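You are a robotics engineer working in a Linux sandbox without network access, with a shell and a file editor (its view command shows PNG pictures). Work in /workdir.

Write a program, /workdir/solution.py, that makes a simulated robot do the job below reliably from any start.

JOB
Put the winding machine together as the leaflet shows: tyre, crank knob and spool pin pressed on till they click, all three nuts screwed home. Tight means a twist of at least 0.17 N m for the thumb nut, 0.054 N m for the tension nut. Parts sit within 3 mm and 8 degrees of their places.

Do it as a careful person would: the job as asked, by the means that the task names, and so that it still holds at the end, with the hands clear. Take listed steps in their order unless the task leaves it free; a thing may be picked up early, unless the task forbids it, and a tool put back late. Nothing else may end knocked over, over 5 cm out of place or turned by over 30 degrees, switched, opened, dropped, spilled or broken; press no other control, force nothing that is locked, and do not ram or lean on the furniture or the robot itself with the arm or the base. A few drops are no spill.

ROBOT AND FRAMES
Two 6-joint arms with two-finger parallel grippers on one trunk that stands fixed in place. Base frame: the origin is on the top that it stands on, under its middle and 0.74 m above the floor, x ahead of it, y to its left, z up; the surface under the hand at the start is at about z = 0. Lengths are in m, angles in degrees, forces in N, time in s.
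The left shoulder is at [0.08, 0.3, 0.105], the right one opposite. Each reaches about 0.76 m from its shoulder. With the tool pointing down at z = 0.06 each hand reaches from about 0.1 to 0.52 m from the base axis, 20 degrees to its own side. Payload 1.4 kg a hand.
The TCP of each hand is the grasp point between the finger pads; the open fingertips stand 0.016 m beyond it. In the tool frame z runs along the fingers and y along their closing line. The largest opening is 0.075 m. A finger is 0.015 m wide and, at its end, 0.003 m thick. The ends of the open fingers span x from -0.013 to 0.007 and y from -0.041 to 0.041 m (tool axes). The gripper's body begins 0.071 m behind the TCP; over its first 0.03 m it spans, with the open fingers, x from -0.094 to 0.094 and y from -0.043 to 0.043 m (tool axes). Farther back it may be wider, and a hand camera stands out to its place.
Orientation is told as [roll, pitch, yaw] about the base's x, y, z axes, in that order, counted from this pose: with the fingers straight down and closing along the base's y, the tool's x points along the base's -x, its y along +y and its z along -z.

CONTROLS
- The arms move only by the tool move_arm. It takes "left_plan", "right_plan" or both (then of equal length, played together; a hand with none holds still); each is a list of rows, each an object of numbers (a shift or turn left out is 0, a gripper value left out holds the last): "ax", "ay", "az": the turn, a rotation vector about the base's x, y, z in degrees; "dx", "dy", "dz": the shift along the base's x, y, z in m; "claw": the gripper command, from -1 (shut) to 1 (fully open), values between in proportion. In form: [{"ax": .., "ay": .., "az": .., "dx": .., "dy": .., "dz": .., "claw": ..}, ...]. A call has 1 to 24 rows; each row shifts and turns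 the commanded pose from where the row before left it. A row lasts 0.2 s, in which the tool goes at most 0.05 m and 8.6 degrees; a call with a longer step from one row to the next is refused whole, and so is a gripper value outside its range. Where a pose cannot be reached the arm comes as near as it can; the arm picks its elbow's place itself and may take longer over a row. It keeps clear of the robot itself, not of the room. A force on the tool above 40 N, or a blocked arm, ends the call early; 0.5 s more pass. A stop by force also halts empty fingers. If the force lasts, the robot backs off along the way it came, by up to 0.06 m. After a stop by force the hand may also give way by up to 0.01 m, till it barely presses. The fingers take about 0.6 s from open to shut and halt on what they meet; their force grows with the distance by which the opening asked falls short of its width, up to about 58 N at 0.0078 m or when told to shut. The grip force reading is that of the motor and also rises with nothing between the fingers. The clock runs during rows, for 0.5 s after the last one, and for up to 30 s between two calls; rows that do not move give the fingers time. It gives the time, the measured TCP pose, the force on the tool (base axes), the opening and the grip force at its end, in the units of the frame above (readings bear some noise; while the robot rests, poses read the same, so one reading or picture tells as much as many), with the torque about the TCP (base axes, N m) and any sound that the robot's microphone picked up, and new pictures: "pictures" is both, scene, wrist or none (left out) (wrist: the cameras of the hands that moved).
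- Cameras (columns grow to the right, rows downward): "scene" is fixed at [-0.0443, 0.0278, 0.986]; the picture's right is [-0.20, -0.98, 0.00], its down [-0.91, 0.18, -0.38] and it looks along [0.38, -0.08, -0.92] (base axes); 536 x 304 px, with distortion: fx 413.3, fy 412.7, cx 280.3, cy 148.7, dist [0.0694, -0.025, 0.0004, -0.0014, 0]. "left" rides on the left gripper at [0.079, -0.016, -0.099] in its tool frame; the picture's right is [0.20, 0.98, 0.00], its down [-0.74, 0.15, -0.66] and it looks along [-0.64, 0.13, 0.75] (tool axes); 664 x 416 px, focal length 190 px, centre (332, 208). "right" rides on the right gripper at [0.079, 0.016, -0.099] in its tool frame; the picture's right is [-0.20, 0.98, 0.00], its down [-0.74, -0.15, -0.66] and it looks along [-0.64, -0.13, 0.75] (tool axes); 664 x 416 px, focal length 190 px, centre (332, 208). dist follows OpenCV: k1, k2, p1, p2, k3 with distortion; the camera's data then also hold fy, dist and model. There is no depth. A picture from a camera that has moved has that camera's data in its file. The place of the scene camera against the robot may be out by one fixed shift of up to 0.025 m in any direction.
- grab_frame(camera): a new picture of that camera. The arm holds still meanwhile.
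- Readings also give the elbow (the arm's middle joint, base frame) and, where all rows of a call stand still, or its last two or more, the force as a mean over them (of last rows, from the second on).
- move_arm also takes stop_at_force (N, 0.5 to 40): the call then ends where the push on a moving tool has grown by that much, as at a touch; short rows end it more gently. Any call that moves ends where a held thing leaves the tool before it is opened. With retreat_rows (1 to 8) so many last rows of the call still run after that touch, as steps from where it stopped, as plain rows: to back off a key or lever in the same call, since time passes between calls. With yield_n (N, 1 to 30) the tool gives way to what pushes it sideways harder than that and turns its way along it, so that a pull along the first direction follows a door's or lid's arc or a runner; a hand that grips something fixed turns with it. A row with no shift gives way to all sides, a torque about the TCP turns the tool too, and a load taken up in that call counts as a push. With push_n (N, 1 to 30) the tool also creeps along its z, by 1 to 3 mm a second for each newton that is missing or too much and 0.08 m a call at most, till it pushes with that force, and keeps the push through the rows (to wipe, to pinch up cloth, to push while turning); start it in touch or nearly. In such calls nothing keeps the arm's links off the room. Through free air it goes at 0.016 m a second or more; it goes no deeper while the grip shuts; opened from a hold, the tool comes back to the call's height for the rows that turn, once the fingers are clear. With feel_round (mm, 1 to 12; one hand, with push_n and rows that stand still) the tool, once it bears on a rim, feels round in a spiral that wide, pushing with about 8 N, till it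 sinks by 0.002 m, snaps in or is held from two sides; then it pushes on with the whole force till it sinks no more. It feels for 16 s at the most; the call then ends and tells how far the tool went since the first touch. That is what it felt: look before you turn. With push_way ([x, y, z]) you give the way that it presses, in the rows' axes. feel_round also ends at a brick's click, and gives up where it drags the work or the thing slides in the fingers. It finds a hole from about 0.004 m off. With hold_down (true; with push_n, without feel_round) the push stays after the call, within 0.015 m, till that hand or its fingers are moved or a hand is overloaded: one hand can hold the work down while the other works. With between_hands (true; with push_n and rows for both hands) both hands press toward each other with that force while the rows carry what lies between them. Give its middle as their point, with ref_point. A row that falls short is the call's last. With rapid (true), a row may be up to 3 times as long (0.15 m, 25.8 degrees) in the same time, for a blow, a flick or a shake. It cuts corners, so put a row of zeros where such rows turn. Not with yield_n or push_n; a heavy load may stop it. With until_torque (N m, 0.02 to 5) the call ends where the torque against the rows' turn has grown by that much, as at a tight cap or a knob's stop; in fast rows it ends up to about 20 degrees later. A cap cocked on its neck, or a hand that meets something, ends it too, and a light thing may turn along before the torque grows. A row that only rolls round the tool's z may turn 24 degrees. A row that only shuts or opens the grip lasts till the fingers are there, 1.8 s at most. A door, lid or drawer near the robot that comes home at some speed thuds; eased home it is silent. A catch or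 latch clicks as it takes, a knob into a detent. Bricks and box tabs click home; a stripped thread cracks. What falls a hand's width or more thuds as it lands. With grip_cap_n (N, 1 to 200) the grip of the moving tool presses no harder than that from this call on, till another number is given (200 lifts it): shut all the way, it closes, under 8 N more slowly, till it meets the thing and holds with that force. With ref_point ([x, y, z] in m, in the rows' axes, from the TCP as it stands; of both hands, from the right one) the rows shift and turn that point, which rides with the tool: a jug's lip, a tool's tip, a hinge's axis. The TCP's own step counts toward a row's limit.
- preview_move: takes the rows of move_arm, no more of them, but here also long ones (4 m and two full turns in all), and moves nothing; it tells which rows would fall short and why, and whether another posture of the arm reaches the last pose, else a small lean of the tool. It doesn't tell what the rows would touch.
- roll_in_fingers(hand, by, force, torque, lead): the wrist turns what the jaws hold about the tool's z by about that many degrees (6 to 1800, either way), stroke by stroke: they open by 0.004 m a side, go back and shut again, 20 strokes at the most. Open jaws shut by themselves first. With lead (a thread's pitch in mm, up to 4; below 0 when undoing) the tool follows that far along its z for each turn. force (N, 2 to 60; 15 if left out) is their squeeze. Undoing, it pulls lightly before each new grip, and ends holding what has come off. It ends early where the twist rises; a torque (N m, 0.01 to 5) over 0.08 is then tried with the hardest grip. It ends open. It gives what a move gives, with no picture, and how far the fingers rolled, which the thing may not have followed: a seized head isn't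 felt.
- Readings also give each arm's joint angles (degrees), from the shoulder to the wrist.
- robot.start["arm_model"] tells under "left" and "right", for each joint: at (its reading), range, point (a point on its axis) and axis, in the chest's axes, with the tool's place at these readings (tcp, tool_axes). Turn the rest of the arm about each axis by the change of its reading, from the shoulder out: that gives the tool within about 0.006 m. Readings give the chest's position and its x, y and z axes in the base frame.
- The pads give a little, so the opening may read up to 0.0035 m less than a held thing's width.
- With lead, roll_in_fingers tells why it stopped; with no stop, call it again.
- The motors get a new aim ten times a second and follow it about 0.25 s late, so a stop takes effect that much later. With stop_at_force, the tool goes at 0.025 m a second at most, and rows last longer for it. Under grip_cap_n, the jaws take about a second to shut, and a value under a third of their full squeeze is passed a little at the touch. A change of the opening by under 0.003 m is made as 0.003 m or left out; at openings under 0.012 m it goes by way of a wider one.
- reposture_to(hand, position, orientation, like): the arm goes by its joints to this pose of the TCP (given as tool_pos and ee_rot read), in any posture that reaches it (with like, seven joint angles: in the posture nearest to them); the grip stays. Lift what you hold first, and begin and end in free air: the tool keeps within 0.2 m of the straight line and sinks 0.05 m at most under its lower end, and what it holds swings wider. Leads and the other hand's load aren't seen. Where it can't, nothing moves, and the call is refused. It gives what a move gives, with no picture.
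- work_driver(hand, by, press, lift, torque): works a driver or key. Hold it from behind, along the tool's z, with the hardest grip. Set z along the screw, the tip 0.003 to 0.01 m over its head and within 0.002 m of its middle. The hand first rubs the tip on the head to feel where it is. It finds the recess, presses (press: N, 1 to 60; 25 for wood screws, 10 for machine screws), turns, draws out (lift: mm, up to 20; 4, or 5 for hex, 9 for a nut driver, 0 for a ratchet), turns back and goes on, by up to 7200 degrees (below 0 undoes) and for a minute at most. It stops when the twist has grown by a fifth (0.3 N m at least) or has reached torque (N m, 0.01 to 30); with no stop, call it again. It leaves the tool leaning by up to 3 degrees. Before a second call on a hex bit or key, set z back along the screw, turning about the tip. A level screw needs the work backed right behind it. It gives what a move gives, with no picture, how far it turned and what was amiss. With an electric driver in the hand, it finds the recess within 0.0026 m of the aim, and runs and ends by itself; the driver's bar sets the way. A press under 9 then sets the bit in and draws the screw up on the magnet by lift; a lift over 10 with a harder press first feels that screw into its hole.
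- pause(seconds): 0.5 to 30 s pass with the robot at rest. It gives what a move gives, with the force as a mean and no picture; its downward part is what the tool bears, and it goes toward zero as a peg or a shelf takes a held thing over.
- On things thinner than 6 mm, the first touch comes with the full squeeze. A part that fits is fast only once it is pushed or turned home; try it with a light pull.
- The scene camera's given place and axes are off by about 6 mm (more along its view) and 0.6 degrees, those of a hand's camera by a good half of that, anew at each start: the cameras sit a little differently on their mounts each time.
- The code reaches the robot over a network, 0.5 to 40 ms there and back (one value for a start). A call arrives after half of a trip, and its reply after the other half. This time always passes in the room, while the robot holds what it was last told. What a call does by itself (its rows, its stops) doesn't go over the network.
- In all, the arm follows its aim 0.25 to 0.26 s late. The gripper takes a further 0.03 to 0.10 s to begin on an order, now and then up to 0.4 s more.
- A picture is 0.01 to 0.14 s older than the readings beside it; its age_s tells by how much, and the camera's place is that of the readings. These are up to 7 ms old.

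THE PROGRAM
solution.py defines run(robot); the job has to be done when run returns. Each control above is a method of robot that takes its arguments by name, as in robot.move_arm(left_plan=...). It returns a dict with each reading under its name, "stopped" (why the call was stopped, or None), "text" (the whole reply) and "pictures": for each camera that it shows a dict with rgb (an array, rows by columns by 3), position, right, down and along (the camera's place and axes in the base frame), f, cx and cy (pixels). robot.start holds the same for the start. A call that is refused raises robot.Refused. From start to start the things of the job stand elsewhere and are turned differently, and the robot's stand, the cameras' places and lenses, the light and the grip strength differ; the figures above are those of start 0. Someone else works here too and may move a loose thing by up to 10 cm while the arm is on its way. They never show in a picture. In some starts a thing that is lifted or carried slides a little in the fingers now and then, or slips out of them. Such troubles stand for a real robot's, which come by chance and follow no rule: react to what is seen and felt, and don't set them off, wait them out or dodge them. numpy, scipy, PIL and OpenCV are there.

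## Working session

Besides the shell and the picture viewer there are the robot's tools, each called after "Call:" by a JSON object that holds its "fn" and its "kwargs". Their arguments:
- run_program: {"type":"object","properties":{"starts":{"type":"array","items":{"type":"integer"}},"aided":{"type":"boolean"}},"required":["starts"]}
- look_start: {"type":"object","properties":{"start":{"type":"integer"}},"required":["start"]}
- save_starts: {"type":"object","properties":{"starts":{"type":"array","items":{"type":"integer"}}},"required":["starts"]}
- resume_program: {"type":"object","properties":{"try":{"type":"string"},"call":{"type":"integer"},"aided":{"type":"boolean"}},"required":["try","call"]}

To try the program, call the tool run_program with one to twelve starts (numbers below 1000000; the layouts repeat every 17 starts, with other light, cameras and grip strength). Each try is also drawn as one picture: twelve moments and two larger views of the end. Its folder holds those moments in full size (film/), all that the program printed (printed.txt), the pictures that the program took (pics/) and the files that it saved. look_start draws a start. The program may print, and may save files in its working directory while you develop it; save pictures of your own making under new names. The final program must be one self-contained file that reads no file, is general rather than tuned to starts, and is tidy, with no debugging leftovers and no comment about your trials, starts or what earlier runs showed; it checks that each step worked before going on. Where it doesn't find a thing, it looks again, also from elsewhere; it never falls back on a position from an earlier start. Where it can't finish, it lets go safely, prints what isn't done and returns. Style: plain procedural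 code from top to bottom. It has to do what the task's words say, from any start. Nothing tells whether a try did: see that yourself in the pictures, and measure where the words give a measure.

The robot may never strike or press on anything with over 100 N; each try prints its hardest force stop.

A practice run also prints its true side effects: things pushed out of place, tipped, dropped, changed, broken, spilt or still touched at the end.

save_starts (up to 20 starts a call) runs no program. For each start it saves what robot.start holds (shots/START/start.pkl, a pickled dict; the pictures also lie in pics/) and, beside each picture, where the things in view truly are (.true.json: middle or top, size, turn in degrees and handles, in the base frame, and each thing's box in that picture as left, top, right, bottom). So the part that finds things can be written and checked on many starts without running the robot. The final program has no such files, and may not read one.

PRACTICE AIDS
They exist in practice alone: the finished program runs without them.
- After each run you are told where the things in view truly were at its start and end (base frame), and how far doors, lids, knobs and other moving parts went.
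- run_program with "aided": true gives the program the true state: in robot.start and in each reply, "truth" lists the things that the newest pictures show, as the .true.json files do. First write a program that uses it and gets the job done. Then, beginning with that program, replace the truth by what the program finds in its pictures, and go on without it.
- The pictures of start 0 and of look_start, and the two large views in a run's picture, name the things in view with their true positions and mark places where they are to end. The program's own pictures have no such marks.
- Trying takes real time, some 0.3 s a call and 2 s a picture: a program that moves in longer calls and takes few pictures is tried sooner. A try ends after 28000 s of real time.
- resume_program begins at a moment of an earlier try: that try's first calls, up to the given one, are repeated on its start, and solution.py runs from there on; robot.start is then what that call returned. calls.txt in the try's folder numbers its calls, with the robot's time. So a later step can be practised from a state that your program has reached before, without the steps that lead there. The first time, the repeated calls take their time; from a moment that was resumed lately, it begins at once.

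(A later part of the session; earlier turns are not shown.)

```bash
cd /workdir; cat src/p8*.py src/p5*.py
```

```text
TIP = 16.5
# Each grip's width, its height over the part's foot and its depth in the fingers (mm), and its force.
GRIPS = {'spindle': (11.9, 26, 8, 30), 'tyre': (25.7, 5.5, 3.5, 6), 'wheel': (17.7, 28, 10, 45), 'spacer': (15.3, 14, 6, 25),
         'bar': (30, 4, 3.5, 55), 'thumb nut': (23.5, 9.3, 5, 25), 'disc': (26, 3, 4, 25), 'tension nut': (21.2, 9.3, 5, 25),
         'crank': (19.2, 4.5, 3.5, 40), 'knob': (16.6, 19, 6, 50), 'spool pin': (19.8, 7, 5, 50), 'bobbin': (20, 6, 5.5, 15),
         'spool': (27.8, 8, 6.5, 20), 'shaft': (5.9, 26, 6, 30), 'crank pin': (6, 14.5, 4.5, 40),
         'knob ends': (26.5, 13.9, 6, 20), 'spacer ends': (19, 10, 5.5, 20)}
# How much higher (mm) a part comes to sit in the fingers than the pictures before the grasp suggest.
GRIP_CREEP = 1.1
PRESS_FITS = ('knob', 'spool pin')
# For each nut, the twist (N m) to which it is tightened and the grip (N) for that.
TWISTS = {'thumb nut': (0.35, 50), 'tension nut': (0.18, 35)}
HAND_BLOCKS = [(-71, box(-95, 95, -44, 44)), (-62, box(-62, 20, -68, 68))]
HAND = shape(*[loft((-150, outline), (z, outline), step=200) for z, outline in HAND_BLOCKS])
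HAND_CORNERS = np.array([(x, y, z) for front, outline in HAND_BLOCKS for x, y in outline for z in (front, -130)]) * MM
FINGER_CORNERS = np.array([(x, y, z) for z, far, near, _, thick in FINGER_SECTIONS[1:] for x in (far, (far + near) / 2, near)
                           for y in (0, thick)]) * MM


def placed(*but):
    return [thing for thing in cell['things'] if thing['pose'] is not None and not any(thing is other for other in but)]


def solids(*but):
    """All that is known to stand on the table, as (body, pose)."""
    return [(BASE, cell['places'][-1])] + cell['trays'] + cell['stands'] + [(BODIES[thing['name']], thing['pose']) for thing in placed(*but)]


def outline_points(bodies):
    return np.vstack([carry(T, body['edges'][:, :3]) for body, T in bodies])


def clutter(place, *but):
    """Points on and under all that stands near a place."""
    points = outline_points(solids(*but) + [(ARM_FOOT, frame((arm['points'][0] + arm['errors'][:3]) * [1, 1, 0])) for arm in cell['arms'].values()])
    points = points[np.linalg.norm((points - place)[:, :2], axis=1) < 0.14]
    points = (points[:, None] - np.arange(0, 0.09, 0.005)[:, None] * Z).reshape(-1, 3)
    points = points[points[:, 2] > 2 * MM]
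    return points[np.unique(np.round(points / (2 * MM)).astype(int) @ [1, 2000, 4000000], return_index=True)[1]]


def finger_points(tool, width):
    return np.vstack([carry(tool, (FINGER_CORNERS + Y * width / 2) * [1, side, 1]) for side in (1, -1)])


def in_bounds(tool, width):
    """Whether the hand stays above the floor, off the robot's pole and, where it is low, close to the trays."""
    tips, corners = finger_points(tool, width), carry(tool, HAND_CORNERS)
    if (tips[:, 2] - floor_at(tips)).min() < 0 or (corners[:, 2] - floor_at(corners)).min() < 5 * MM:
        return False
    rims = outline_points(cell['trays'])
    beyond = corners[:, 0] - 0.4 * corners[:, 2] > rims[:, 0].max() + 0.035
    aside = (corners[:, 2] < 0.12) & ((corners[:, 1] > rims[:, 1].max() + 0.085) | (corners[:, 1] < rims[:, 1].min() - 0.15))
    return not (beyond | aside | (np.hypot(*corners[:, :2].T) < 0.06)).any()


def clearance(cloud, tool, width, opening):
    """How far (mm) the hand stays from the points while its fingers go between a width and an opening."""
    local = carry(inv(tool), cloud)
    high = local[local[:, 2] < -60 * MM]
    gap = abs(local[:, 1])
    local[:, 1] = np.where(gap < width / 2 + 1.5 * MM, gap - width / 2, np.maximum(1.5 * MM, gap - opening / 2))
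    near = local[(local[:, 2] < 22 * MM) & (local[:, 1] < 30 * MM) & (abs(local[:, 0] + 25 * MM) < 40 * MM)]
    return -max(depth_in(FINGERS[1], near).max(initial=-1), depth_in(HAND, high).max(initial=-1) + 4 * MM) / MM


def with_level_y(T):
    """The pose of a round part, spun about its axis so that its y is level."""
    return frame(T[:3, 3], turn(Z, np.degrees(np.arctan2(T[1, 2], T[0, 2]))) @ turn(Y, tilt_of(T)))


def grasps(arm, thing):
    """All the ways to hold a thing with the fingers more or less down, the cheapest first."""
    name, T = thing['name'], thing['pose']
    poses = [T] + [T @ frame(2 * middle_of(BODIES[name]), turn(Y, 180))] * int(name in REVERSIBLE and tilt_of(T) > 45)
    grips = ['shaft'] if name == 'spool pin' and tilt_of(T) > 30 else [name] + ['crank pin'] * (name == 'crank')
    grips += [name + ' ends'] * int(name in ('knob', 'spacer') and tilt_of(T) > 60)
    ahead, ways = bearing_from(arm, T[:3, 3]), []
    for grip, pose in product(grips, poses if name in KEYED else map(with_level_y, poses)):
        _, height, bite, _ = GRIPS[grip]
        point, endwise = np.array([CRANK_THROW * (grip == 'crank pin'), 0, height]) * MM, grip.endswith('ends')
        for spin, lean in product(range(0, 360, 180 if grip in KEYED else 15), (-90, 90) if endwise else range(-180, 180, 5)):
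            spun = pose @ frame(R=turn(Z, spin))
            R = spun[:3, :3] @ turn(Y, -lean) @ turn(Z, 90 * endwise) @ DOWN
            slant, sideways = np.degrees(np.arccos(np.clip(-R[2, 2], -1, 1))), abs(np.degrees(np.arcsin(np.clip(R[2, 1], -1, 1))))
            roll = wrapped(np.degrees(np.arctan2(-R[0, 1], R[1, 1])) - ahead)
            if slant < 47 and sideways < 35 and abs(roll) < 135:
                direct = lean == 0 and grip == name and tilt_of(pose) < 10
                cost = 1.5 * (not direct) + np.interp(abs(lean), (45, 55, 60), (0, 0.5, 2)) + slant / 80 + sideways / 20 + abs(roll) / 300
                ways += [dict(cost=cost + 0.4 * less, grip=grip, point=point, direct=direct, pose=pose if name in KEYED else spun, lean=lean,
                              tool=frame(carry(pose, point), R) @ frame((0, 0, (bite - less - TIP) * MM)))
                         for less in (0, 1, 2.2, 3.5) if bite - less + 4 * abs(R[2, 0]) > 2.2]
    return sorted(ways, key=lambda way: way['cost'])


def plan_grasp(arm, thing, seat):
    """The best way to take a thing, and whether it can go from there straight to its seat; None if there is no way."""
    name = thing['name']
    points = outline_points([(BODIES[name], thing['pose'])])
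    above = over_floor(name, thing['pose'])
    rise = np.clip(above - 7 * MM * (name in ON_STANDS and above > 3.5 * MM), -4 * MM, 4 * MM)
    around, best, most, previews = clutter(points.mean(0), thing) + rise * Z, None, -np.inf, 0
    for way in grasps(arm, thing):
        tool, width = way['tool'], GRIPS[way['grip']][0] * MM
        if 4.5 - way['cost'] <= most or previews > 60:
            break
        if not in_bounds(raised(tool, -rise / MM), width + 8 * MM):
            continue
        (q, short), hover = posture(arm, tool), np.clip((points[:, 2].max() - finger_points(tool, width)[:, 2].min()) / MM + 10, 20, 45)
        if short > 1.5:
            continue
        failures = sum(np.linalg.norm(twist_between(tool, other) * [1, 1, 1, 0.04, 0.04, 0.04]) < 0.016 for other in thing['shunned'])
        penalty = way['cost'] + 2 * failures + max(0, 28 - elbow_room(arm, q)) / 5 + 2 * thing['rests'] * (abs(way['lean']) > 55)
        if 4.5 - penalty <= most or elbow_room(arm, q) < -12:
            continue
        cloud = np.vstack([around, points[abs(carry(inv(tool), points)[:, 1]) > width / 2 + 1.5 * MM]])
        room, opening = max((min(clearance(cloud, tool, width, width + 2 * gap * MM), gap / 2 + 1), width + 2 * gap * MM) for gap in (3, 4.5, 7))
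        merit = room - penalty - 3 * (room < 0.5) - 3 * (room < -0.6)
        if merit <= most or room < -2.5:
            continue
        previews += 1
        if reachable(arm, tool, hover):
            if way['direct'] and name in KEYED:
                way['direct'] = all(reachable(arm, raised(T @ inv(way['pose']) @ tool, 25)) for T in (seat, frame(seat[:3, 3], cell['places'][-1][:3, :3])))
                merit -= 1.45 * (not way['direct'])
            if merit > most:
                best, most = dict(way, opening=opening, hover=hover), merit
                best.update(room=room, rise=rise, elbow=elbow_room(arm, q), previews=previews)  #D
    return best


def free_spots(arm, owner):
    """Places within easy reach of a part's own arm with room round them, the best for the arm that holds it first."""
    rims = outline_points(cell['trays'])
    spots = np.array([polar(owner, bearing, radius, 0) for bearing in range(-60, 31, 3) for radius in np.arange(0.23, 0.38, 0.015)])
    spots = spots[(spots[:, 1] < rims[:, 1].max()) & (spots[:, 1] > rims[:, 1].min()) & (floor_at(spots) < DECK * MM)]
    spots[:, 2] = floor_at(spots)
    points = outline_points(solids())[::2, :2]
    room = np.array([np.linalg.norm(points - spot[:2], axis=1).min() for spot in spots])
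    worth = np.minimum(room, 0.05) - 0.04 * np.linalg.norm(spots - tool_now(arm)[:3, 3], axis=1) - 0.1 * abs(radius_from(owner, spots) - 0.28)
    worth -= 0.3 * np.maximum(radius_from(arm, spots) - 0.45, 0)
    chosen = []
    for spot in spots[np.argsort(-worth)][:120]:
        chosen += [spot] * all(np.linalg.norm(spot - other) > 0.03 for other in chosen)
    return chosen[:5]


def rests_on(arm, thing, spot, tilts):
    """The ways to set the load down on a spot at these tilts, as (merit, pose); the best first."""
    name, outward, rests = thing['name'], unit((spot - thing['arm']['points'][0])[:2]), []
    for tilt in tilts:
        for roll in range(-180, 180, 15 if abs(tilt) < 45 else 30):
            R = turn(Z, bearing_from(arm, spot) + roll) @ turn(Y, tilt)
            awkward = abs(tilt) / 8 + abs(roll) / 200 if abs(tilt) < 45 else 0.6 * (1 + R[:2, 2] @ outward)
            rests.append((6 - awkward - (name in KEYED) * abs(abs(roll) - 90) / 30, resting(name, spot, R)))
    return sorted(rests, key=lambda rest: -rest[0])


def plan_rest(arm, thing):
    """The tool's pose for setting the load down: upright if the hand can lean so far, else lying so that it can next time."""
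    name, width = thing['name'], arm['width']
    lying, spots = LYING_TILTS.get(name, 90), free_spots(arm, thing['arm'])
    for tilts in ((0, 4, -4, 8, -8, 12, -12), (lying, -lying)):
        best, most = None, -np.inf
        for spot in spots:
            cloud = clutter(spot)
            for merit, pose in rests_on(arm, thing, spot, tilts):
                points, tool = outline_points([(BODIES[name], pose)]), pose @ inv(thing['held'])
                if merit <= most or tool[2, 2] > -0.6 or not in_bounds(raised(tool, 1.5), width + 12 * MM):
                    continue
                apart = np.linalg.norm(points[::8, None, :2] - cloud[::3, :2], axis=2).min(initial=1) / MM
                room = min(6, clearance(cloud, tool, width, width + 14 * MM), apart - 6)
                merit += room - 6
                if room < 1 or merit <= most or not reachable(arm, tool, 25):
                    continue
                if tilt_of(pose) > 45:
                    way = plan_grasp(thing['arm'], dict(thing, pose=pose), None)
                    merit -= 5 if way is None or abs(way['lean']) > 55 else max(0, abs(way['lean']) - 45) / 6
                    print('  ahead', spot * 1e3, pose[:3, 2], merit, way and (way['lean'], way['room']))  #D
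                if merit > most:
                    best, most = tool, merit
            if most > 4.4:
                break
        if best is not None:
            return best
    return None


def tool_for(seat, held, yaw):
    """The tool's pose that puts a round load upright on a seat, the camera looking toward the yaw."""
    load = pointing((0, 0, 0), yaw) @ held
    return frame(seat[:3, 3], levelled(load)[:3, :3]) @ inv(held)


def plan_yaw(arm, thing, seat, lift, rolls=range(-90, 91, 10)):
    """The yaw at which the hand has most room at a seat, and sees it best; None if the seat is out of reach."""
    cloud, ahead = clutter(seat[:3, 3], thing), bearing_from(arm, seat[:3, 3])
    wide = cloud[np.linalg.norm((cloud - seat[:3, 3])[:, :2], axis=1) > arm['width'] / 2 + 2 * MM]
    others = solids(thing)
    worth = []
    for roll in rolls:
        tool = tool_for(seat, thing['held'], ahead + roll)
        eye, top = (raised(tool, lift) @ camera_on_tool(arm))[:3, 3], raised(seat, lift - 5)[:3, 3] + 12 * MM * unit(tool[:3, 0])
        screened = any(hidden(body, carry(inv(T), top[None]), carry(inv(T), eye))[0] for body, T in others)
        worth.append((min(clearance(wide, tool, arm['width'], arm['width'] + 10 * MM), 8) - abs(roll) / 60 - 3 * screened, ahead + roll))
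    for _, yaw in sorted(worth, reverse=True):
        tool = tool_for(seat, thing['held'], yaw)
        if posture(arm, raised(tool, lift))[1] < 3 and reachable(arm, tool):
            return yaw
    return None
ROW_KEYS = ('dx', 'dy', 'dz', 'ax', 'ay', 'az')
# Balls round the left hand's camera, body and finger rails that the middle of the upper arm stays out of (tool frame, mm).
HAND_BALLS = np.array([(76, -21, -114, 71), (-44, 0, -120, 70), (-5, 42, -47, 73), (-5, -42, -47, 73)])


def pointing(place, yaw, lean=0):
    """A tool pose with the fingers down and the camera looking toward the yaw; a lean swings the tips that way."""
    return frame(place, turn(Z, yaw) @ turn(Y, -lean) @ DOWN)


def bearing_from(arm, place):
    x, y = (place - arm['points'][0])[:2]
    return np.degrees(np.arctan2(y, x))


def posture(arm, T):
    """Joint angles for a pose, and by how many degrees the tool's bearing falls short (180 if its place does)."""
    q, miss = solve(arm, T, np.radians([arm['axes'][0, 2] * bearing_from(arm, T[:3, 3]), 20, 100, 60, 90, 0]))
    return q, np.degrees(np.linalg.norm(miss[3:])) if np.linalg.norm(miss[:3]) < 4 * MM else 180


def claw(width):
    return float(np.clip(width / 0.0375 - 1, -1, 1))


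def send(arm, rows, **options):
    """Plays rows, and keeps track of the pose that they command."""
    for k in range(0, len(rows), 24):
        reply = take_readings(cell['robot'].move_arm(**{arm['hand'] + '_plan': rows[k:k + 24]}, **options))
        short = re.search(r'as far as the arm can: row (\d+)', reply['text'])
        for row in rows[k:k + (int(short[1]) if short else 24)]:
            step = [row.get(key, 0) for key in ROW_KEYS]
            arm['aim'] = nudged(arm['aim'], np.r_[step[:3], np.radians(step[3:])])
        if reply['stopped'] or 'now the measured one' in reply['text']:
            arm['aim'] = arm['reading']
        if reply['stopped'] or short:
            break
    return reply


def row_between(A, B):
    step = twist_between(A, B)
    return dict(zip(ROW_KEYS, np.r_[step[:3], np.degrees(step[3:])].tolist()))


def rows_needed(arm, start, end):
    """The step between two postures, in rows."""
    step = twist_between(chain(arm, start)[0], chain(arm, end)[0])
    return max(np.linalg.norm(step[:3]) / 0.049, np.linalg.norm(step[3:]) / np.radians(8.5))


def sweep(arm, start, end, pace):
    """Postures from one to another, a row apart: round the arm's foot, the height changing evenly."""
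    foot = true_chain(arm, start)[1][0]
    ends = [true_chain(arm, q)[0] for q in (start, end)]
    polar = np.array([[np.hypot(*(T[:2, 3] - foot[:2])), np.arctan2(*(T[1::-1, 3] - foot[1::-1])), T[2, 3]] for T in ends])
    way = np.linalg.norm((polar[1] - polar[0]) * [1, polar[:, 0].max(), 1])
    count = int(np.ceil(max(way / pace, np.linalg.norm(twist_between(*ends)[3:]) / np.radians(7.5), 0.01)))
    for _ in range(4):
        path = [start]
        for share in np.arange(1, count) / count:
            q = start + share * (end - start)
            radius, angle, height = polar[0] + share * (polar[1] - polar[0])
            place = foot[0] + radius * np.cos(angle), foot[1] + radius * np.sin(angle), height
            path.append(solve(arm, frame(place, true_chain(arm, q)[0][:3, :3]), q)[0])
        steps = list(zip(path, path[1:] + [end]))
        longest = max(rows_needed(arm, *step) for step in steps)
        if longest < 1:
            break
        count = int(count * min(longest, 1.3)) + 1
    return [q for a, b in steps for q in np.linspace(a, b, 2 if rows_needed(arm, a, b) < 1 else int(abs(b - a).sum() / 0.06) + 2)[1:]]


def rows_through(arm, goals, pace=0.045):
    """The rows that take the tool through poses, each reached as nearly as the arm can."""
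    path = [joints_now(arm)]
    for T in goals:
        path += path[-1:] * (len(path) > 1) + sweep(arm, path[-1], posture(arm, T)[0], pace)
    poses = [chain(arm, q)[0] for q in path]
    return [row_between(*pair) for pair in zip(poses, poses[1:])]


def glide(arm, goals, pace=0.045, width=None, **options):
    rows = rows_through(arm, goals, pace)
    if width is not None:
        rows[0]['claw'] = claw(width)
    return send(arm, rows, **options)


def elbow_room(arm, q):
    """How far (mm) the hand and its camera stay from the arm's own foot and upper arm."""
    tool, joints, _ = chain(arm, q)
    centres, gaps = carry(tool, HAND_BALLS[:, :3] * [1, arm['side'], 1] * MM), []
    for start, end, girth in ((joints[0] * [1, 1, 0], joints[0], 24), (joints[1], joints[2], 0)):
        along = np.clip((centres - start) @ (end - start) / np.sum((end - start) ** 2), 0, 1)
        gaps.append(np.linalg.norm(centres - start - np.outer(along, end - start), axis=1) / MM - HAND_BALLS[:, 3] - girth)
    return np.min(gaps)


def reachable(arm, T, rise=0):
    """Whether the arm gets to a pose and some way (mm) above it, and keeps clear of the robot there."""
    bearing = bearing_from(arm, T[:3, 3])
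    (q, short), (above, more) = posture(arm, T), posture(arm, raised(T, rise))
    if short > 1.5 or more > 7:
        return False
    easy = posture(arm, pointing(polar(arm, np.clip(arm['side'] * bearing, -60, 60), 0.3, 0.1), bearing))[0]
    poses = [chain(arm, angles)[0] for angles in (joints_now(arm), easy, above, q)]
    reply = cell['robot'].preview_move(**{arm['hand'] + '_plan': [row_between(*pair) for pair in zip(poses, poses[1:])]})
    return not re.search('[23]', str(reply.get(arm['hand'] + ' hand would fall short', '')).split('(')[0])


def raised(T, mm):
    return shift_of(Z * mm * MM) @ T


def polar(arm, bearing, radius, height):
    """A place round the arm's foot; bearings count away from the other arm."""
    return np.r_[(arm['points'][0] + radius * turn(Z, bearing * arm['side'])[:, 0])[:2], height]


def radius_from(arm, place):
    return np.linalg.norm((place - arm['points'][0])[..., :2], axis=-1)


def shift_of(way):
    return frame(np.array(way, float))


def aloft(arm, T, height):
    """A pose lifted to a height, and moved away from the arm's foot as far as it needs there."""
    T = raised(T, (height - T[2, 3]) / MM)
    for _ in range(8):
        if radius_from(arm, T[:3, 3]) > 0.175 or elbow_room(arm, posture(arm, T)[0]) > 28:
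            break
        T = shift_of(12 * MM * turn(Z, bearing_from(arm, T[:3, 3]))[:, 0]) @ T
    return T


def travel(arm, T, height=0.11, **options):
    """Goes to a pose by way of a safe height."""
    goals = [aloft(arm, pose, height) for pose in (tool_now(arm), T) if pose[2, 3] < height - 3 * MM]
    return glide(arm, goals + [T], **options)


def arrive(arm, T, within=1.0 * MM, tries=4):
    """Corrects the last move until the tool is there."""
    for _ in range(tries):
        miss = twist_between(tool_now(arm), T)
        if np.linalg.norm(miss * [1, 1, 0.6, 0.04, 0.04, 0.02]) < within:
            break
        if glide(arm, [T])['stopped']:
            break
    return np.linalg.norm(twist_between(tool_now(arm), T)[:3]) < 3 * within


def set_jaws(arm, width, **options):
    return send(arm, [dict(claw=claw(width))], **options)


def push(arm, force, rows, way=-Z, **options):
    """Creeps straight on, downward unless told otherwise, until the tool bears on something with a force."""
    here = joints_now(arm)
    ahead = solve(arm, shift_of(20 * MM * way) @ tool_now(arm), here)[0]
    way = unit(chain(arm, ahead)[0][:3, 3] - chain(arm, here)[0][:3, 3])
    return send(arm, rows, push_n=force, push_way=way.tolist(), **options)


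def ease_off(arm):
    """Takes the push out of the arm, without lifting the tool."""
    height = tool_now(arm)[2, 3]
    for _ in range(4):
        if arm['force'][2] < 2.5 or tool_now(arm)[2, 3] > height + 5 * MM:
            break
        glide(arm, [raised(tool_now(arm), 0.8 * arm['force'][2])], 0.01)


def go_up(arm, mm):
    above = raised(tool_now(arm), mm)
    glide(arm, [above], 0.012)
    if tool_now(arm)[2, 3] < above[2, 3] - 5 * MM and posture(arm, above)[1] < 10:
        glide(arm, [above], 0.012)


def wrist_roll(arm):
    """How far (degrees) the last joint has rolled the tool about its own z, which is clockwise from behind."""
    return np.degrees(arm['q'][5]) * np.sign(arm['axes'][5] @ arm['tool'][:3, 2])


def roll_to(arm, angle, pace=23.5, width=None, **options):
    """Rolls the wrist alone to an angle, after setting the jaws."""
    before, by = arm['reading'][:3, 2], angle - wrist_roll(arm)
    if before @ arm['aim'][:3, 2] < np.cos(np.radians(4)):
        arm['aim'] = arm['reading']
    count = int(abs(by) / pace) + 1
    rows = [dict(zip(ROW_KEYS[3:], (arm['aim'][:3, 2] * by / count).tolist()))] * count
    reply = send(arm, ([] if width is None else [dict(claw=claw(width))]) + rows, **options)
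    # A roll about a wrong axis tips the tool, which tells where the commanded axis really lies.
    if width is not None and abs(by) > 90:
        arm['aim'] = nudged(arm['aim'], np.r_[0, 0, 0, cross(before, arm['reading'][:3, 2]) / 2])
    print('  roll tip', np.degrees(cross(before, arm['reading'][:3, 2])), 'lag', np.degrees(cross(arm['reading'][:3, 2], arm['aim'][:3, 2])), 'roll %.0f' % wrist_roll(arm))  #D
    return reply


def still(count):
    return [{} for _ in range(int(np.clip(count, 1, 24)))]
```

```bash
cd /workdir; cat src/p7*.py; cat src/p6*.py
```

```text
TILE = 60
KEYED = ('bar', 'crank')
REVERSIBLE = ('tyre', 'spacer', 'disc', 'bobbin', 'spool')
ON_STANDS = ('bar', 'disc')
USUAL_TILTS = {'tension nut': (35,), 'thumb nut': (35,), 'spacer': (30, 60, 90), 'knob': (70, 90), 'spool pin': (80, 100)}
LYING_TILTS = {'spacer': 90, 'knob': 89, 'spool pin': 99, 'spindle': 99}
FALLEN_TILTS = (25, 50, 75, 90, 105, 140, 180)
SURVEY_STATIONS = [(-80, 0.18, 0.13, 70), (-70, 0.18, 0.13, 0), (-35, 0.18, 0.13, 0), (0, 0.18, 0.13, 0), (10, 0.18, 0.13, -70), (35, 0.18, 0.13, 0),
                   (25, 0.28, 0.13, 0), (0, 0.28, 0.13, 0), (-25, 0.28, 0.13, 0), (-50, 0.28, 0.13, 0),
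                   (-35, 0.36, 0.115, 0), (-15, 0.36, 0.115, 0), (0, 0.36, 0.115, 0), (15, 0.36, 0.115, 0)]


def middle_of(body):
    return (body['edges'][:, :3].min(0) + body['edges'][:, :3].max(0)) / 2


def filling(body):
    """Points spread through a body."""
    points = middle_of(body) + grid(*np.ptp(body['edges'][:, :3], axis=0) / 2 / MM, 2.3)
    return points[depth_in(body, points) > 0]


FILLINGS = {name: filling(body) for name, body in BODIES.items()}


def place_of(name, T):
    return carry(T, middle_of(BODIES[name]))


def tilt_of(T):
    return np.degrees(np.arccos(np.clip(T[2, 2], -1, 1)))


def levelled(T):
    """T turned by the least angle that makes its axis upright."""
    return frame(T[:3, 3], turn(unit(cross(T[:3, 2], Z)), tilt_of(T)) @ T[:3, :3])


def ground_blend(shots, images, height):
    """One map of the ground from an image of each shot, the nearer shots counting more."""
    total, weights = 0, 1e-9
    for shot, image in zip(shots, images):
        values, seen = ground_map(shot, image, height)
        weight = cv2.erode(np.float32(seen), np.ones((3, 3))) * (0.25 / np.linalg.norm(GROUND - shot['pose'][:3, 3], axis=2)) ** 6
        total, weights = total + weight * values, weights + weight
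    return total / weights, weights > 0.1


def nearest_shots(shots, place, count):
    """The shots that show a place best."""
    around = place * [1, 1, 0] + grid(15, 15, 0, 15) + 10 * MM * Z
    worth = [unscreened(shot, around).mean() ** 2 / np.linalg.norm(place - shot['pose'][:3, 3]) for shot in shots]
    return [shots[k] for k in np.argsort(worth)[::-1][:count] if worth[k] > max(1.5, 0.55 * max(worth))]


def find_tray(shots, side):
    """The grey tray on one side of the base, as (body, pose); None if there is none."""
    images = (np.float32(shot['image']) for shot in shots)
    warmth, seen = ground_blend(shots, ((image[..., 0] - image[..., 2]) / (image.sum(2) + 30) for image in images), TRAY_FLOOR)
    near = seen & (GROUND[..., 0] > 0.1) & (GROUND[..., 0] < 0.5) & (side * (GROUND[..., 1] - cell['places'][-1][1, 3]) > 0.05)
    threshold = np.mean(np.percentile(warmth[near], [8, 70]))
    fits = []
    for body in TRAYS:
        rough, merit = spot_rectangle(near * np.where(warmth < threshold, 1, -0.5), body['edges'][:, :2].max(0) / MM - 5)
        views = [(shot, body, np.eye(4), shot['hand']) for shot in nearest_shots(shots, rough[:3, 3], 5)]
        if merit > 0.3 and views:
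            pose, _, found = settle(views, rough, spread_of((5, 5, 1), (0.2, 0.2, 3)), (5, 3, 2, 1.5), wobble=spread_of(1, 0.2))
            fits.append((found, body, pose))
    if not fits:
        return None
    _, body, pose = max(fits, key=lambda fit: fit[0])
    return body, frame(pose[:3, 3] * [1, 1, 0], turn(Z, yaw_of(pose)))


def floor_at(places):
    """The height of whatever surface lies at each place."""
    height = np.zeros(len(places))
    for body, T in cell['trays']:
        height[(abs(carry(inv(T), places)[:, :2]) < body['edges'][:, :2].max(0) - 3 * MM).all(1)] = TRAY_FLOOR * MM
    height[(abs(carry(inv(cell['places'][-1]), places)[:, :2]) < np.array(DECK_OUTLINE[2]) * MM).all(1)] = DECK * MM
    return height


def colour_match(shot, name, points):
    """How like a part's colour the shot is at each point (0 to 1): by brightness, red to green and green to blue."""
    if 'light' not in shot:
        shot['light'] = np.median(shot['image'][::6, ::6]) + 8
    colour = sample(shot['image'], pixels(shot, points)[None])[0] + 8.0
    traits = np.log(np.c_[colour.mean(1) / shot['light'], colour[:, :2] / colour[:, 1:]])
    usual, scatter = COLOURS[name]
    return np.exp(-0.5 * np.sum(((traits - usual) / scatter) ** 2, 1))


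def likeness(shots, name, T, screens=()):
    """How well shots bear out a part at a pose, by its edges and its colour."""
    scores, counts, matches = 0, 30, []
    for shot in shots:
        score, count = agreement(shot, BODIES[name], T, shot['hand'] + list(screens), grid(1, 1, 0, 0.5))
        points = carry(T, FILLINGS[name][::1 + len(FILLINGS[name]) // 150])
        points = points[unscreened(shot, points)]
        scores, counts = scores + score.max(), counts + count
        matches += list(colour_match(shot, name, points)) if len(points) else []
    return scores / counts * min(1, 2 * np.mean(matches or [0]))


def attitudes(name, tilts):
    """A part's poses at these tilts and all bearings, its middle over the origin and its lowest point level with it."""
    body = BODIES[name]
    points = body['edges'][:, :3] - middle_of(body)
    for tilt in tilts:
        lean = turn(X if name in KEYED else Y, tilt)
        leant = points @ lean.T
        swing = np.hypot(*leant[:, :2].T).max() * (1 if name in KEYED else np.sin(np.radians(tilt)))
        span = 180 if name == 'bar' or name in REVERSIBLE and tilt == 90 else 360
        for yaw in np.linspace(0, span, int(np.radians(span) * swing / (5 * MM)) + 1, endpoint=False):
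            yield frame(-leant[:, 2].min() * Z, turn(Z, yaw) @ lean) @ frame(-middle_of(body))


def resting(name, place, R):
    """The pose of a part that is turned by R and rests on the floor with its middle over a place."""
    T = frame(place, R) @ frame(-middle_of(BODIES[name]))
    return raised(T, (floor_at(place[None])[0] - carry(T, BODIES[name]['edges'][:, :3])[:, 2].min()) / MM)


def over_floor(name, T):
    """How far a part's lowest point is above the floor."""
    points = carry(T, BODIES[name]['edges'][:, :3])
    return (points[:, 2] - floor_at(points)).min()


def softened(shots):
    return [dict(shot, edges=cv2.GaussianBlur(shot['edges'], (0, 0), 0.9)) for shot in shots]


def tiles_round(shots, middle, reach):
    """Square patches of ground round a place, each with the shots that show it best."""
    soft = softened(shots)
    tiles = [(place, nearest_shots(soft, place, 2)) for place in middle * [1, 1, 0] + grid(*reach, 0, TILE)]
    return [tile for tile in tiles if tile[1]]


def on_open_table(place):
    """Whether a place lies clear of the robot's feet and short of the leaflet."""
    back = max((carry(T, body['edges'][:, :3])[:, 0].max() for body, T in cell['trays']), default=0.5)
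    return place[0] < back + 0.045 and np.linalg.norm(place) > 0.055 and all(radius_from(arm, place) > 0.03 for arm in cell['arms'].values())


def scan(tiles, name, tilts, reach=TILE / 2):
    """The poses on the tiles that suit a part's edges best, the likeliest first."""
    body, poses, results = BODIES[name], list(attitudes(name, tilts)), []
    for place, shots in tiles:
        shifts = grid(reach, reach, 0, 2)
        shifts[:, 2] = floor_at(place + shifts)
        shifts = np.vstack([shifts, shifts + 7 * MM * Z]) if name in ON_STANDS else shifts
        colour = np.mean([np.maximum(*[colour_match(shot, name, place + shifts + z * MM * Z) for z in (3, 9)]) for shot in shots], 0)
        if np.sum(colour > 0.3) < 6:
            continue
        merits = []
        for T in poses:
            scores = [agreement(shot, body, frame(place) @ T, shot['hand'], shifts, 90) for shot in shots]
            merits.append(sum(score for score, _ in scores) / (sum(count for _, count in scores) + 30))
        merits = np.array(merits) * np.minimum(1, 0.6 + colour) * np.where(shifts[:, 2] > floor_at(place + shifts), 1.2, 1)
        for _ in range(2):
            k, i = np.unravel_index(merits.argmax(), merits.shape)
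            results.append((merits[k, i], place + shifts[i], frame(place + shifts[i]) @ poses[k]))
            merits[:, np.linalg.norm(shifts - shifts[i], axis=1) < 14 * MM] = -1
    kept = []
    for result in sorted(results, key=lambda result: -result[0]):
        if on_open_table(result[1]) and all(np.linalg.norm(result[1] - other[1]) > 14 * MM for other in kept):
            kept.append(result)
    return [T for _, _, T in kept]


def examine(shots, name, rough):
    """Fits a part to the shots from a rough pose; gives how well they bear it out, and the pose."""
    body = BODIES[name]
    rims = [tray for tray in cell['trays'] if by_rim(tray, place_of(name, rough))]
    views = [(shot, body, np.eye(4), shot['hand'] + rims) for shot in shots]
    centre = frame(middle_of(body))
    centred = [(shot, body, inv(centre), screens) for shot, _, _, screens in views]
    starts = [rough]
    if name in KEYED or name in ('knob', 'spool pin') and tilt_of(rough) > 60:
        starts.append(nudged(rough, np.r_[0, 0, 0, 0, 0, np.pi], place_of(name, rough)))
    if name == 'wheel':
        starts = [rough @ frame(R=turn(Z, yaw)) for yaw in (0, 22, 45, 67)]
    fits = []
    for T in starts:
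        if name == 'bar':
            T = settle(views, T, spread_of(3, (0, 0, 3)), (2.5, 2, 1.5), wobble=spread_of(0.6, 0.2))[0]
            T = search(views, [T], grid(24, 0, 0, 0.8) @ T[:3, :3].T)[0]
        free = settle(centred, T @ centre, spread_of(3, 10), (2.5, 2, 1.5, 1, 1), wobble=spread_of(0.6, 0.2))[0]
        propped = abs(over_floor(name, free @ inv(centre))) < 4 * MM and (rims or tilt_of(free) > 65)
        fits.append((1 if propped else 0.72, free @ inv(centre)))
        if tilt_of(free) < 20 or tilt_of(T) < 1:
            level = T if tilt_of(T) < 1 else levelled(free) @ inv(centre)
            fits.append((1.1, settle(views, level, spread_of(2, (0, 0, 8)), (2, 1.5, 1, 1), wobble=spread_of(0.6, 0.2))[0]))
        if name in LYING_TILTS and abs(tilt_of(free) - LYING_TILTS[name]) < 25:
            lying = resting(name, place_of(name, free @ inv(centre)), turn(Z, yaw_of(free[:, [2]])) @ turn(Y, LYING_TILTS[name])) @ centre
            lying = settle(centred, lying, spread_of((2, 2, 0.5), (0, 0, 10)), (2, 1.5, 1, 1), wobble=spread_of(0.6, 0.2))[0]
            fits.append((1.15, lying @ inv(centre)))
    return max(((favour * likeness(shots, name, T, rims), T) for favour, T in fits), key=lambda fit: fit[0])


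def by_rim(tray, place):
    return abs((abs(carry(inv(tray[1]), place)[:2]) - tray[0]['edges'][:, :2].max(0)).max()) < 25 * MM


def sightings_of(shots, tiles, name, tilts, most):
    """The places on the tiles where a part may lie, level or at these tilts; the likeliest first."""
    options = []
    for rough in scan(tiles, name, (0,))[:most] + (scan(tiles, name, tilts)[:most] if tilts else []):
        merit, T = examine(nearest_shots(shots, place_of(name, rough), 3), name, rough)
        options.append(dict(name=name, pose=T, merit=merit, place=place_of(name, T)))
    return sorted(options, key=lambda option: -option['merit'])


def identify(shots, tiles, names):
    """Tells which of the named parts lie where on the tiles: a list of things, each with its name and pose."""
    options = [option for name in dict.fromkeys(names)
               for option in sightings_of(shots, tiles, name, USUAL_TILTS.get(name), 2 if name in ('bar', 'wheel') else 5)
               if floor_at(option['place'][None])[0] < DECK * MM]
    spots = []
    for option in sorted(options, key=lambda option: -option['merit']):
        option['spot'] = next((k for k, spot in enumerate(spots) if np.linalg.norm((spot - option['place'])[:2]) < 12 * MM), len(spots))
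        spots += [option['place']] * (option['spot'] == len(spots))
    merits, best = np.zeros((len(names), len(spots))), {}
    for option in sorted(options, key=lambda option: option['merit']):
        merits[np.array(names) == option['name'], option['spot']] = option['merit']
        best[option['name'], option['spot']] = option
    cell['options'] = options  #D
    return [best[names[row], spot] for row, spot in zip(*linear_sum_assignment(-merits)) if merits[row, spot] > 0.15]


def survey(arm):
    """Shots of all the ground in front of an arm."""
    shots = []
    for bearing, radius, height, aside in SURVEY_STATIONS:
        travel(arm, pointing(polar(arm, bearing, radius, height), arm['side'] * (bearing + aside)), width=0)
        shots.append(look(arm))
    return shots
GROUND_STEP = 4 * MM
GROUND = np.dstack(np.meshgrid(np.arange(0, 0.62, GROUND_STEP), np.arange(-0.62, 0.62, GROUND_STEP), 0))
PINS = shape(*[post(name, 2.9, top) for name, top in (('first', 53), ('second', 53), ('spindle', 29.2), ('wheel', 29.2), ('tension', 44.6))])
CALIBRATION_STATIONS = [(-45, 0.24, 0.17, 0), (-60, 0.3, 0.13, 25), (-75, 0.24, 0.13, 0), (-45, 0.34, 0.11, 0), (-20, 0.33, 0.13, 0),
                        (-10, 0.26, 0.22, 20), (15, 0.24, 0.15, 0), (-30, 0.2, 0.12, -15), (-40, 0.38, 0.2, 25), (-30, 0.3, 0.11, -15)]


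def yaw_of(T):
    return np.degrees(np.arctan2(T[1, 0], T[0, 0]))


def wrapped(degrees, period=360):
    return (degrees + period / 2) % period - period / 2


def unscreened(shot, points):
    """Which points lie in a shot and are not behind the hand."""
    eye = shot['pose'][:3, 3]
    free = in_picture(shot, pixels(shot, points))
    for body, T in shot['hand']:
        free[free] = ~hidden(body, carry(inv(T), points[free]), carry(inv(T), eye), -2 * MM)
    return free


def ground_map(shot, image, height):
    """An image of a shot laid out on the ground, and where the shot shows that ground."""
    points = GROUND + height * MM * Z
    return sample(image, pixels(shot, points)), unscreened(shot, points.reshape(-1, 3)).reshape(points.shape[:2])


def spot_rectangle(evidence, halves):
    """Where on the ground the evidence fills a rectangle and stops at its sides, and how well."""
    around = np.dstack(np.meshgrid(*[np.arange(-48, 49) * GROUND_STEP / MM] * 2))
    best = -1, None
    for yaw in range(-90, 90, 3):
        outside = (abs(around @ turn(Z, yaw)[:2, :2]) - halves).max(2)
        kernel = (outside < 20) * np.where(outside < 0, 1, -1) / np.sum(outside < 0)
        merit = cv2.filter2D(np.float32(evidence), -1, kernel, borderType=cv2.BORDER_CONSTANT)
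        if merit.max() > best[0]:
            best = merit.max(), frame(GROUND.reshape(-1, 3)[merit.argmax()], turn(Z, yaw))
    return best[1], best[0]


def spot_base(shot):
    """Where a shot shows a green plate of the base's size, either way round; None if nowhere."""
    green, seen = ground_map(shot, greenness(shot['image']), DECK)
    pose, merit = spot_rectangle(seen * np.where(green > 0.07, 1, -0.3), DECK_OUTLINE[2])
    return pose if merit > 0.3 else None


def fitted_bodies():
    return [(BODIES[thing['name']], thing['pose']) for thing in cell['things'] if thing['fitted']]


def move_base(T):
    """Notes that the base, with all that is on it, now stands at T."""
    T = frame(T[:3, 3] * [1, 1, 0], turn(Z, yaw_of(T)))
    for thing in cell['things']:
        if thing['fitted']:
            thing['pose'] = T @ inv(cell['places'][-1]) @ thing['pose']
    cell['places'].append(T)


def right_way_round(shot, rough):
    """The base's pose in a shot, told from its half turn by the posts or else by how it stood before; None if nothing tells."""
    spread = spread_of(15, (4, 4, 6))
    pose = settle([(green_only(shot), DECK_TOP, np.eye(4), shot['hand'])], rough, spread, (10, 6, 4, 3, 2))[0]
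    fits = [settle([(shot, BASE, np.eye(4), shot['hand'])], pose @ frame(R=turn(Z, yaw)), spread)[0] for yaw in (0, 180)]
    merits = [search([(shot, PINS, np.eye(4), shot['hand'])], [fit], grid(2, 2, 0, 1))[1] for fit in fits]
    if max(merits) > min(merits) + 0.1 and not fitted_bodies():
        return fits[np.argmax(merits)]
    return max(fits, key=lambda fit: fit[:3, 0] @ cell['places'][-1][:3, 0]) if cell['places'] else None


def station_pose(arm, station, target):
    """The tool at a station (bearing, radius, height, lean), turned so that a target shows beside the fingers."""
    place = polar(arm, *station[:3])
    ahead = bearing_from(arm, place)
    toward = np.degrees(np.arctan2(*(target - place + 0.03 * turn(Z, ahead)[:, 0])[1::-1]))
    aside = np.clip(250 * (np.linalg.norm((target - place)[:2]) - 0.06), 0, 40) * (1 if station[0] % 2 else -1)
    return pointing(place, ahead + np.clip(wrapped(toward + aside - ahead), -100, 100), station[3])


def find_base(arm):
    """Looks for the base from one station after another, and notes where it stands."""
    for station in CALIBRATION_STATIONS:
        travel(arm, station_pose(arm, station, np.array([0.3, 0, 0])))
        shot = look(arm)
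        rough = spot_base(shot)
        pose = None if rough is None else right_way_round(shot, rough)
        if pose is not None:
            move_base(pose)
            calibrate()
            if sight_base(shot, fitted_bodies(), pose) is not None:
                calibrate()
                return True
    return False


def learn_arm(arm, stations):
    """Pictures the base from many postures, to learn how the arm differs from its readings."""
    for station in stations:
        travel(arm, station_pose(arm, station, cell['places'][-1][:3, 3]))
        shot = look(arm)
        rough = None if arm['sightings'] else spot_base(shot)
        pose = sight_base(shot, guess=None if rough is None else right_way_round(shot, rough))
        print('learn', shot['found'], None if pose is None else twist_between(cell['places'][-1], pose) * [1e3, 1e3, 1e3, 57, 57, 57])  #D
        calibrate()
    return len(arm['sightings']) > 4
```

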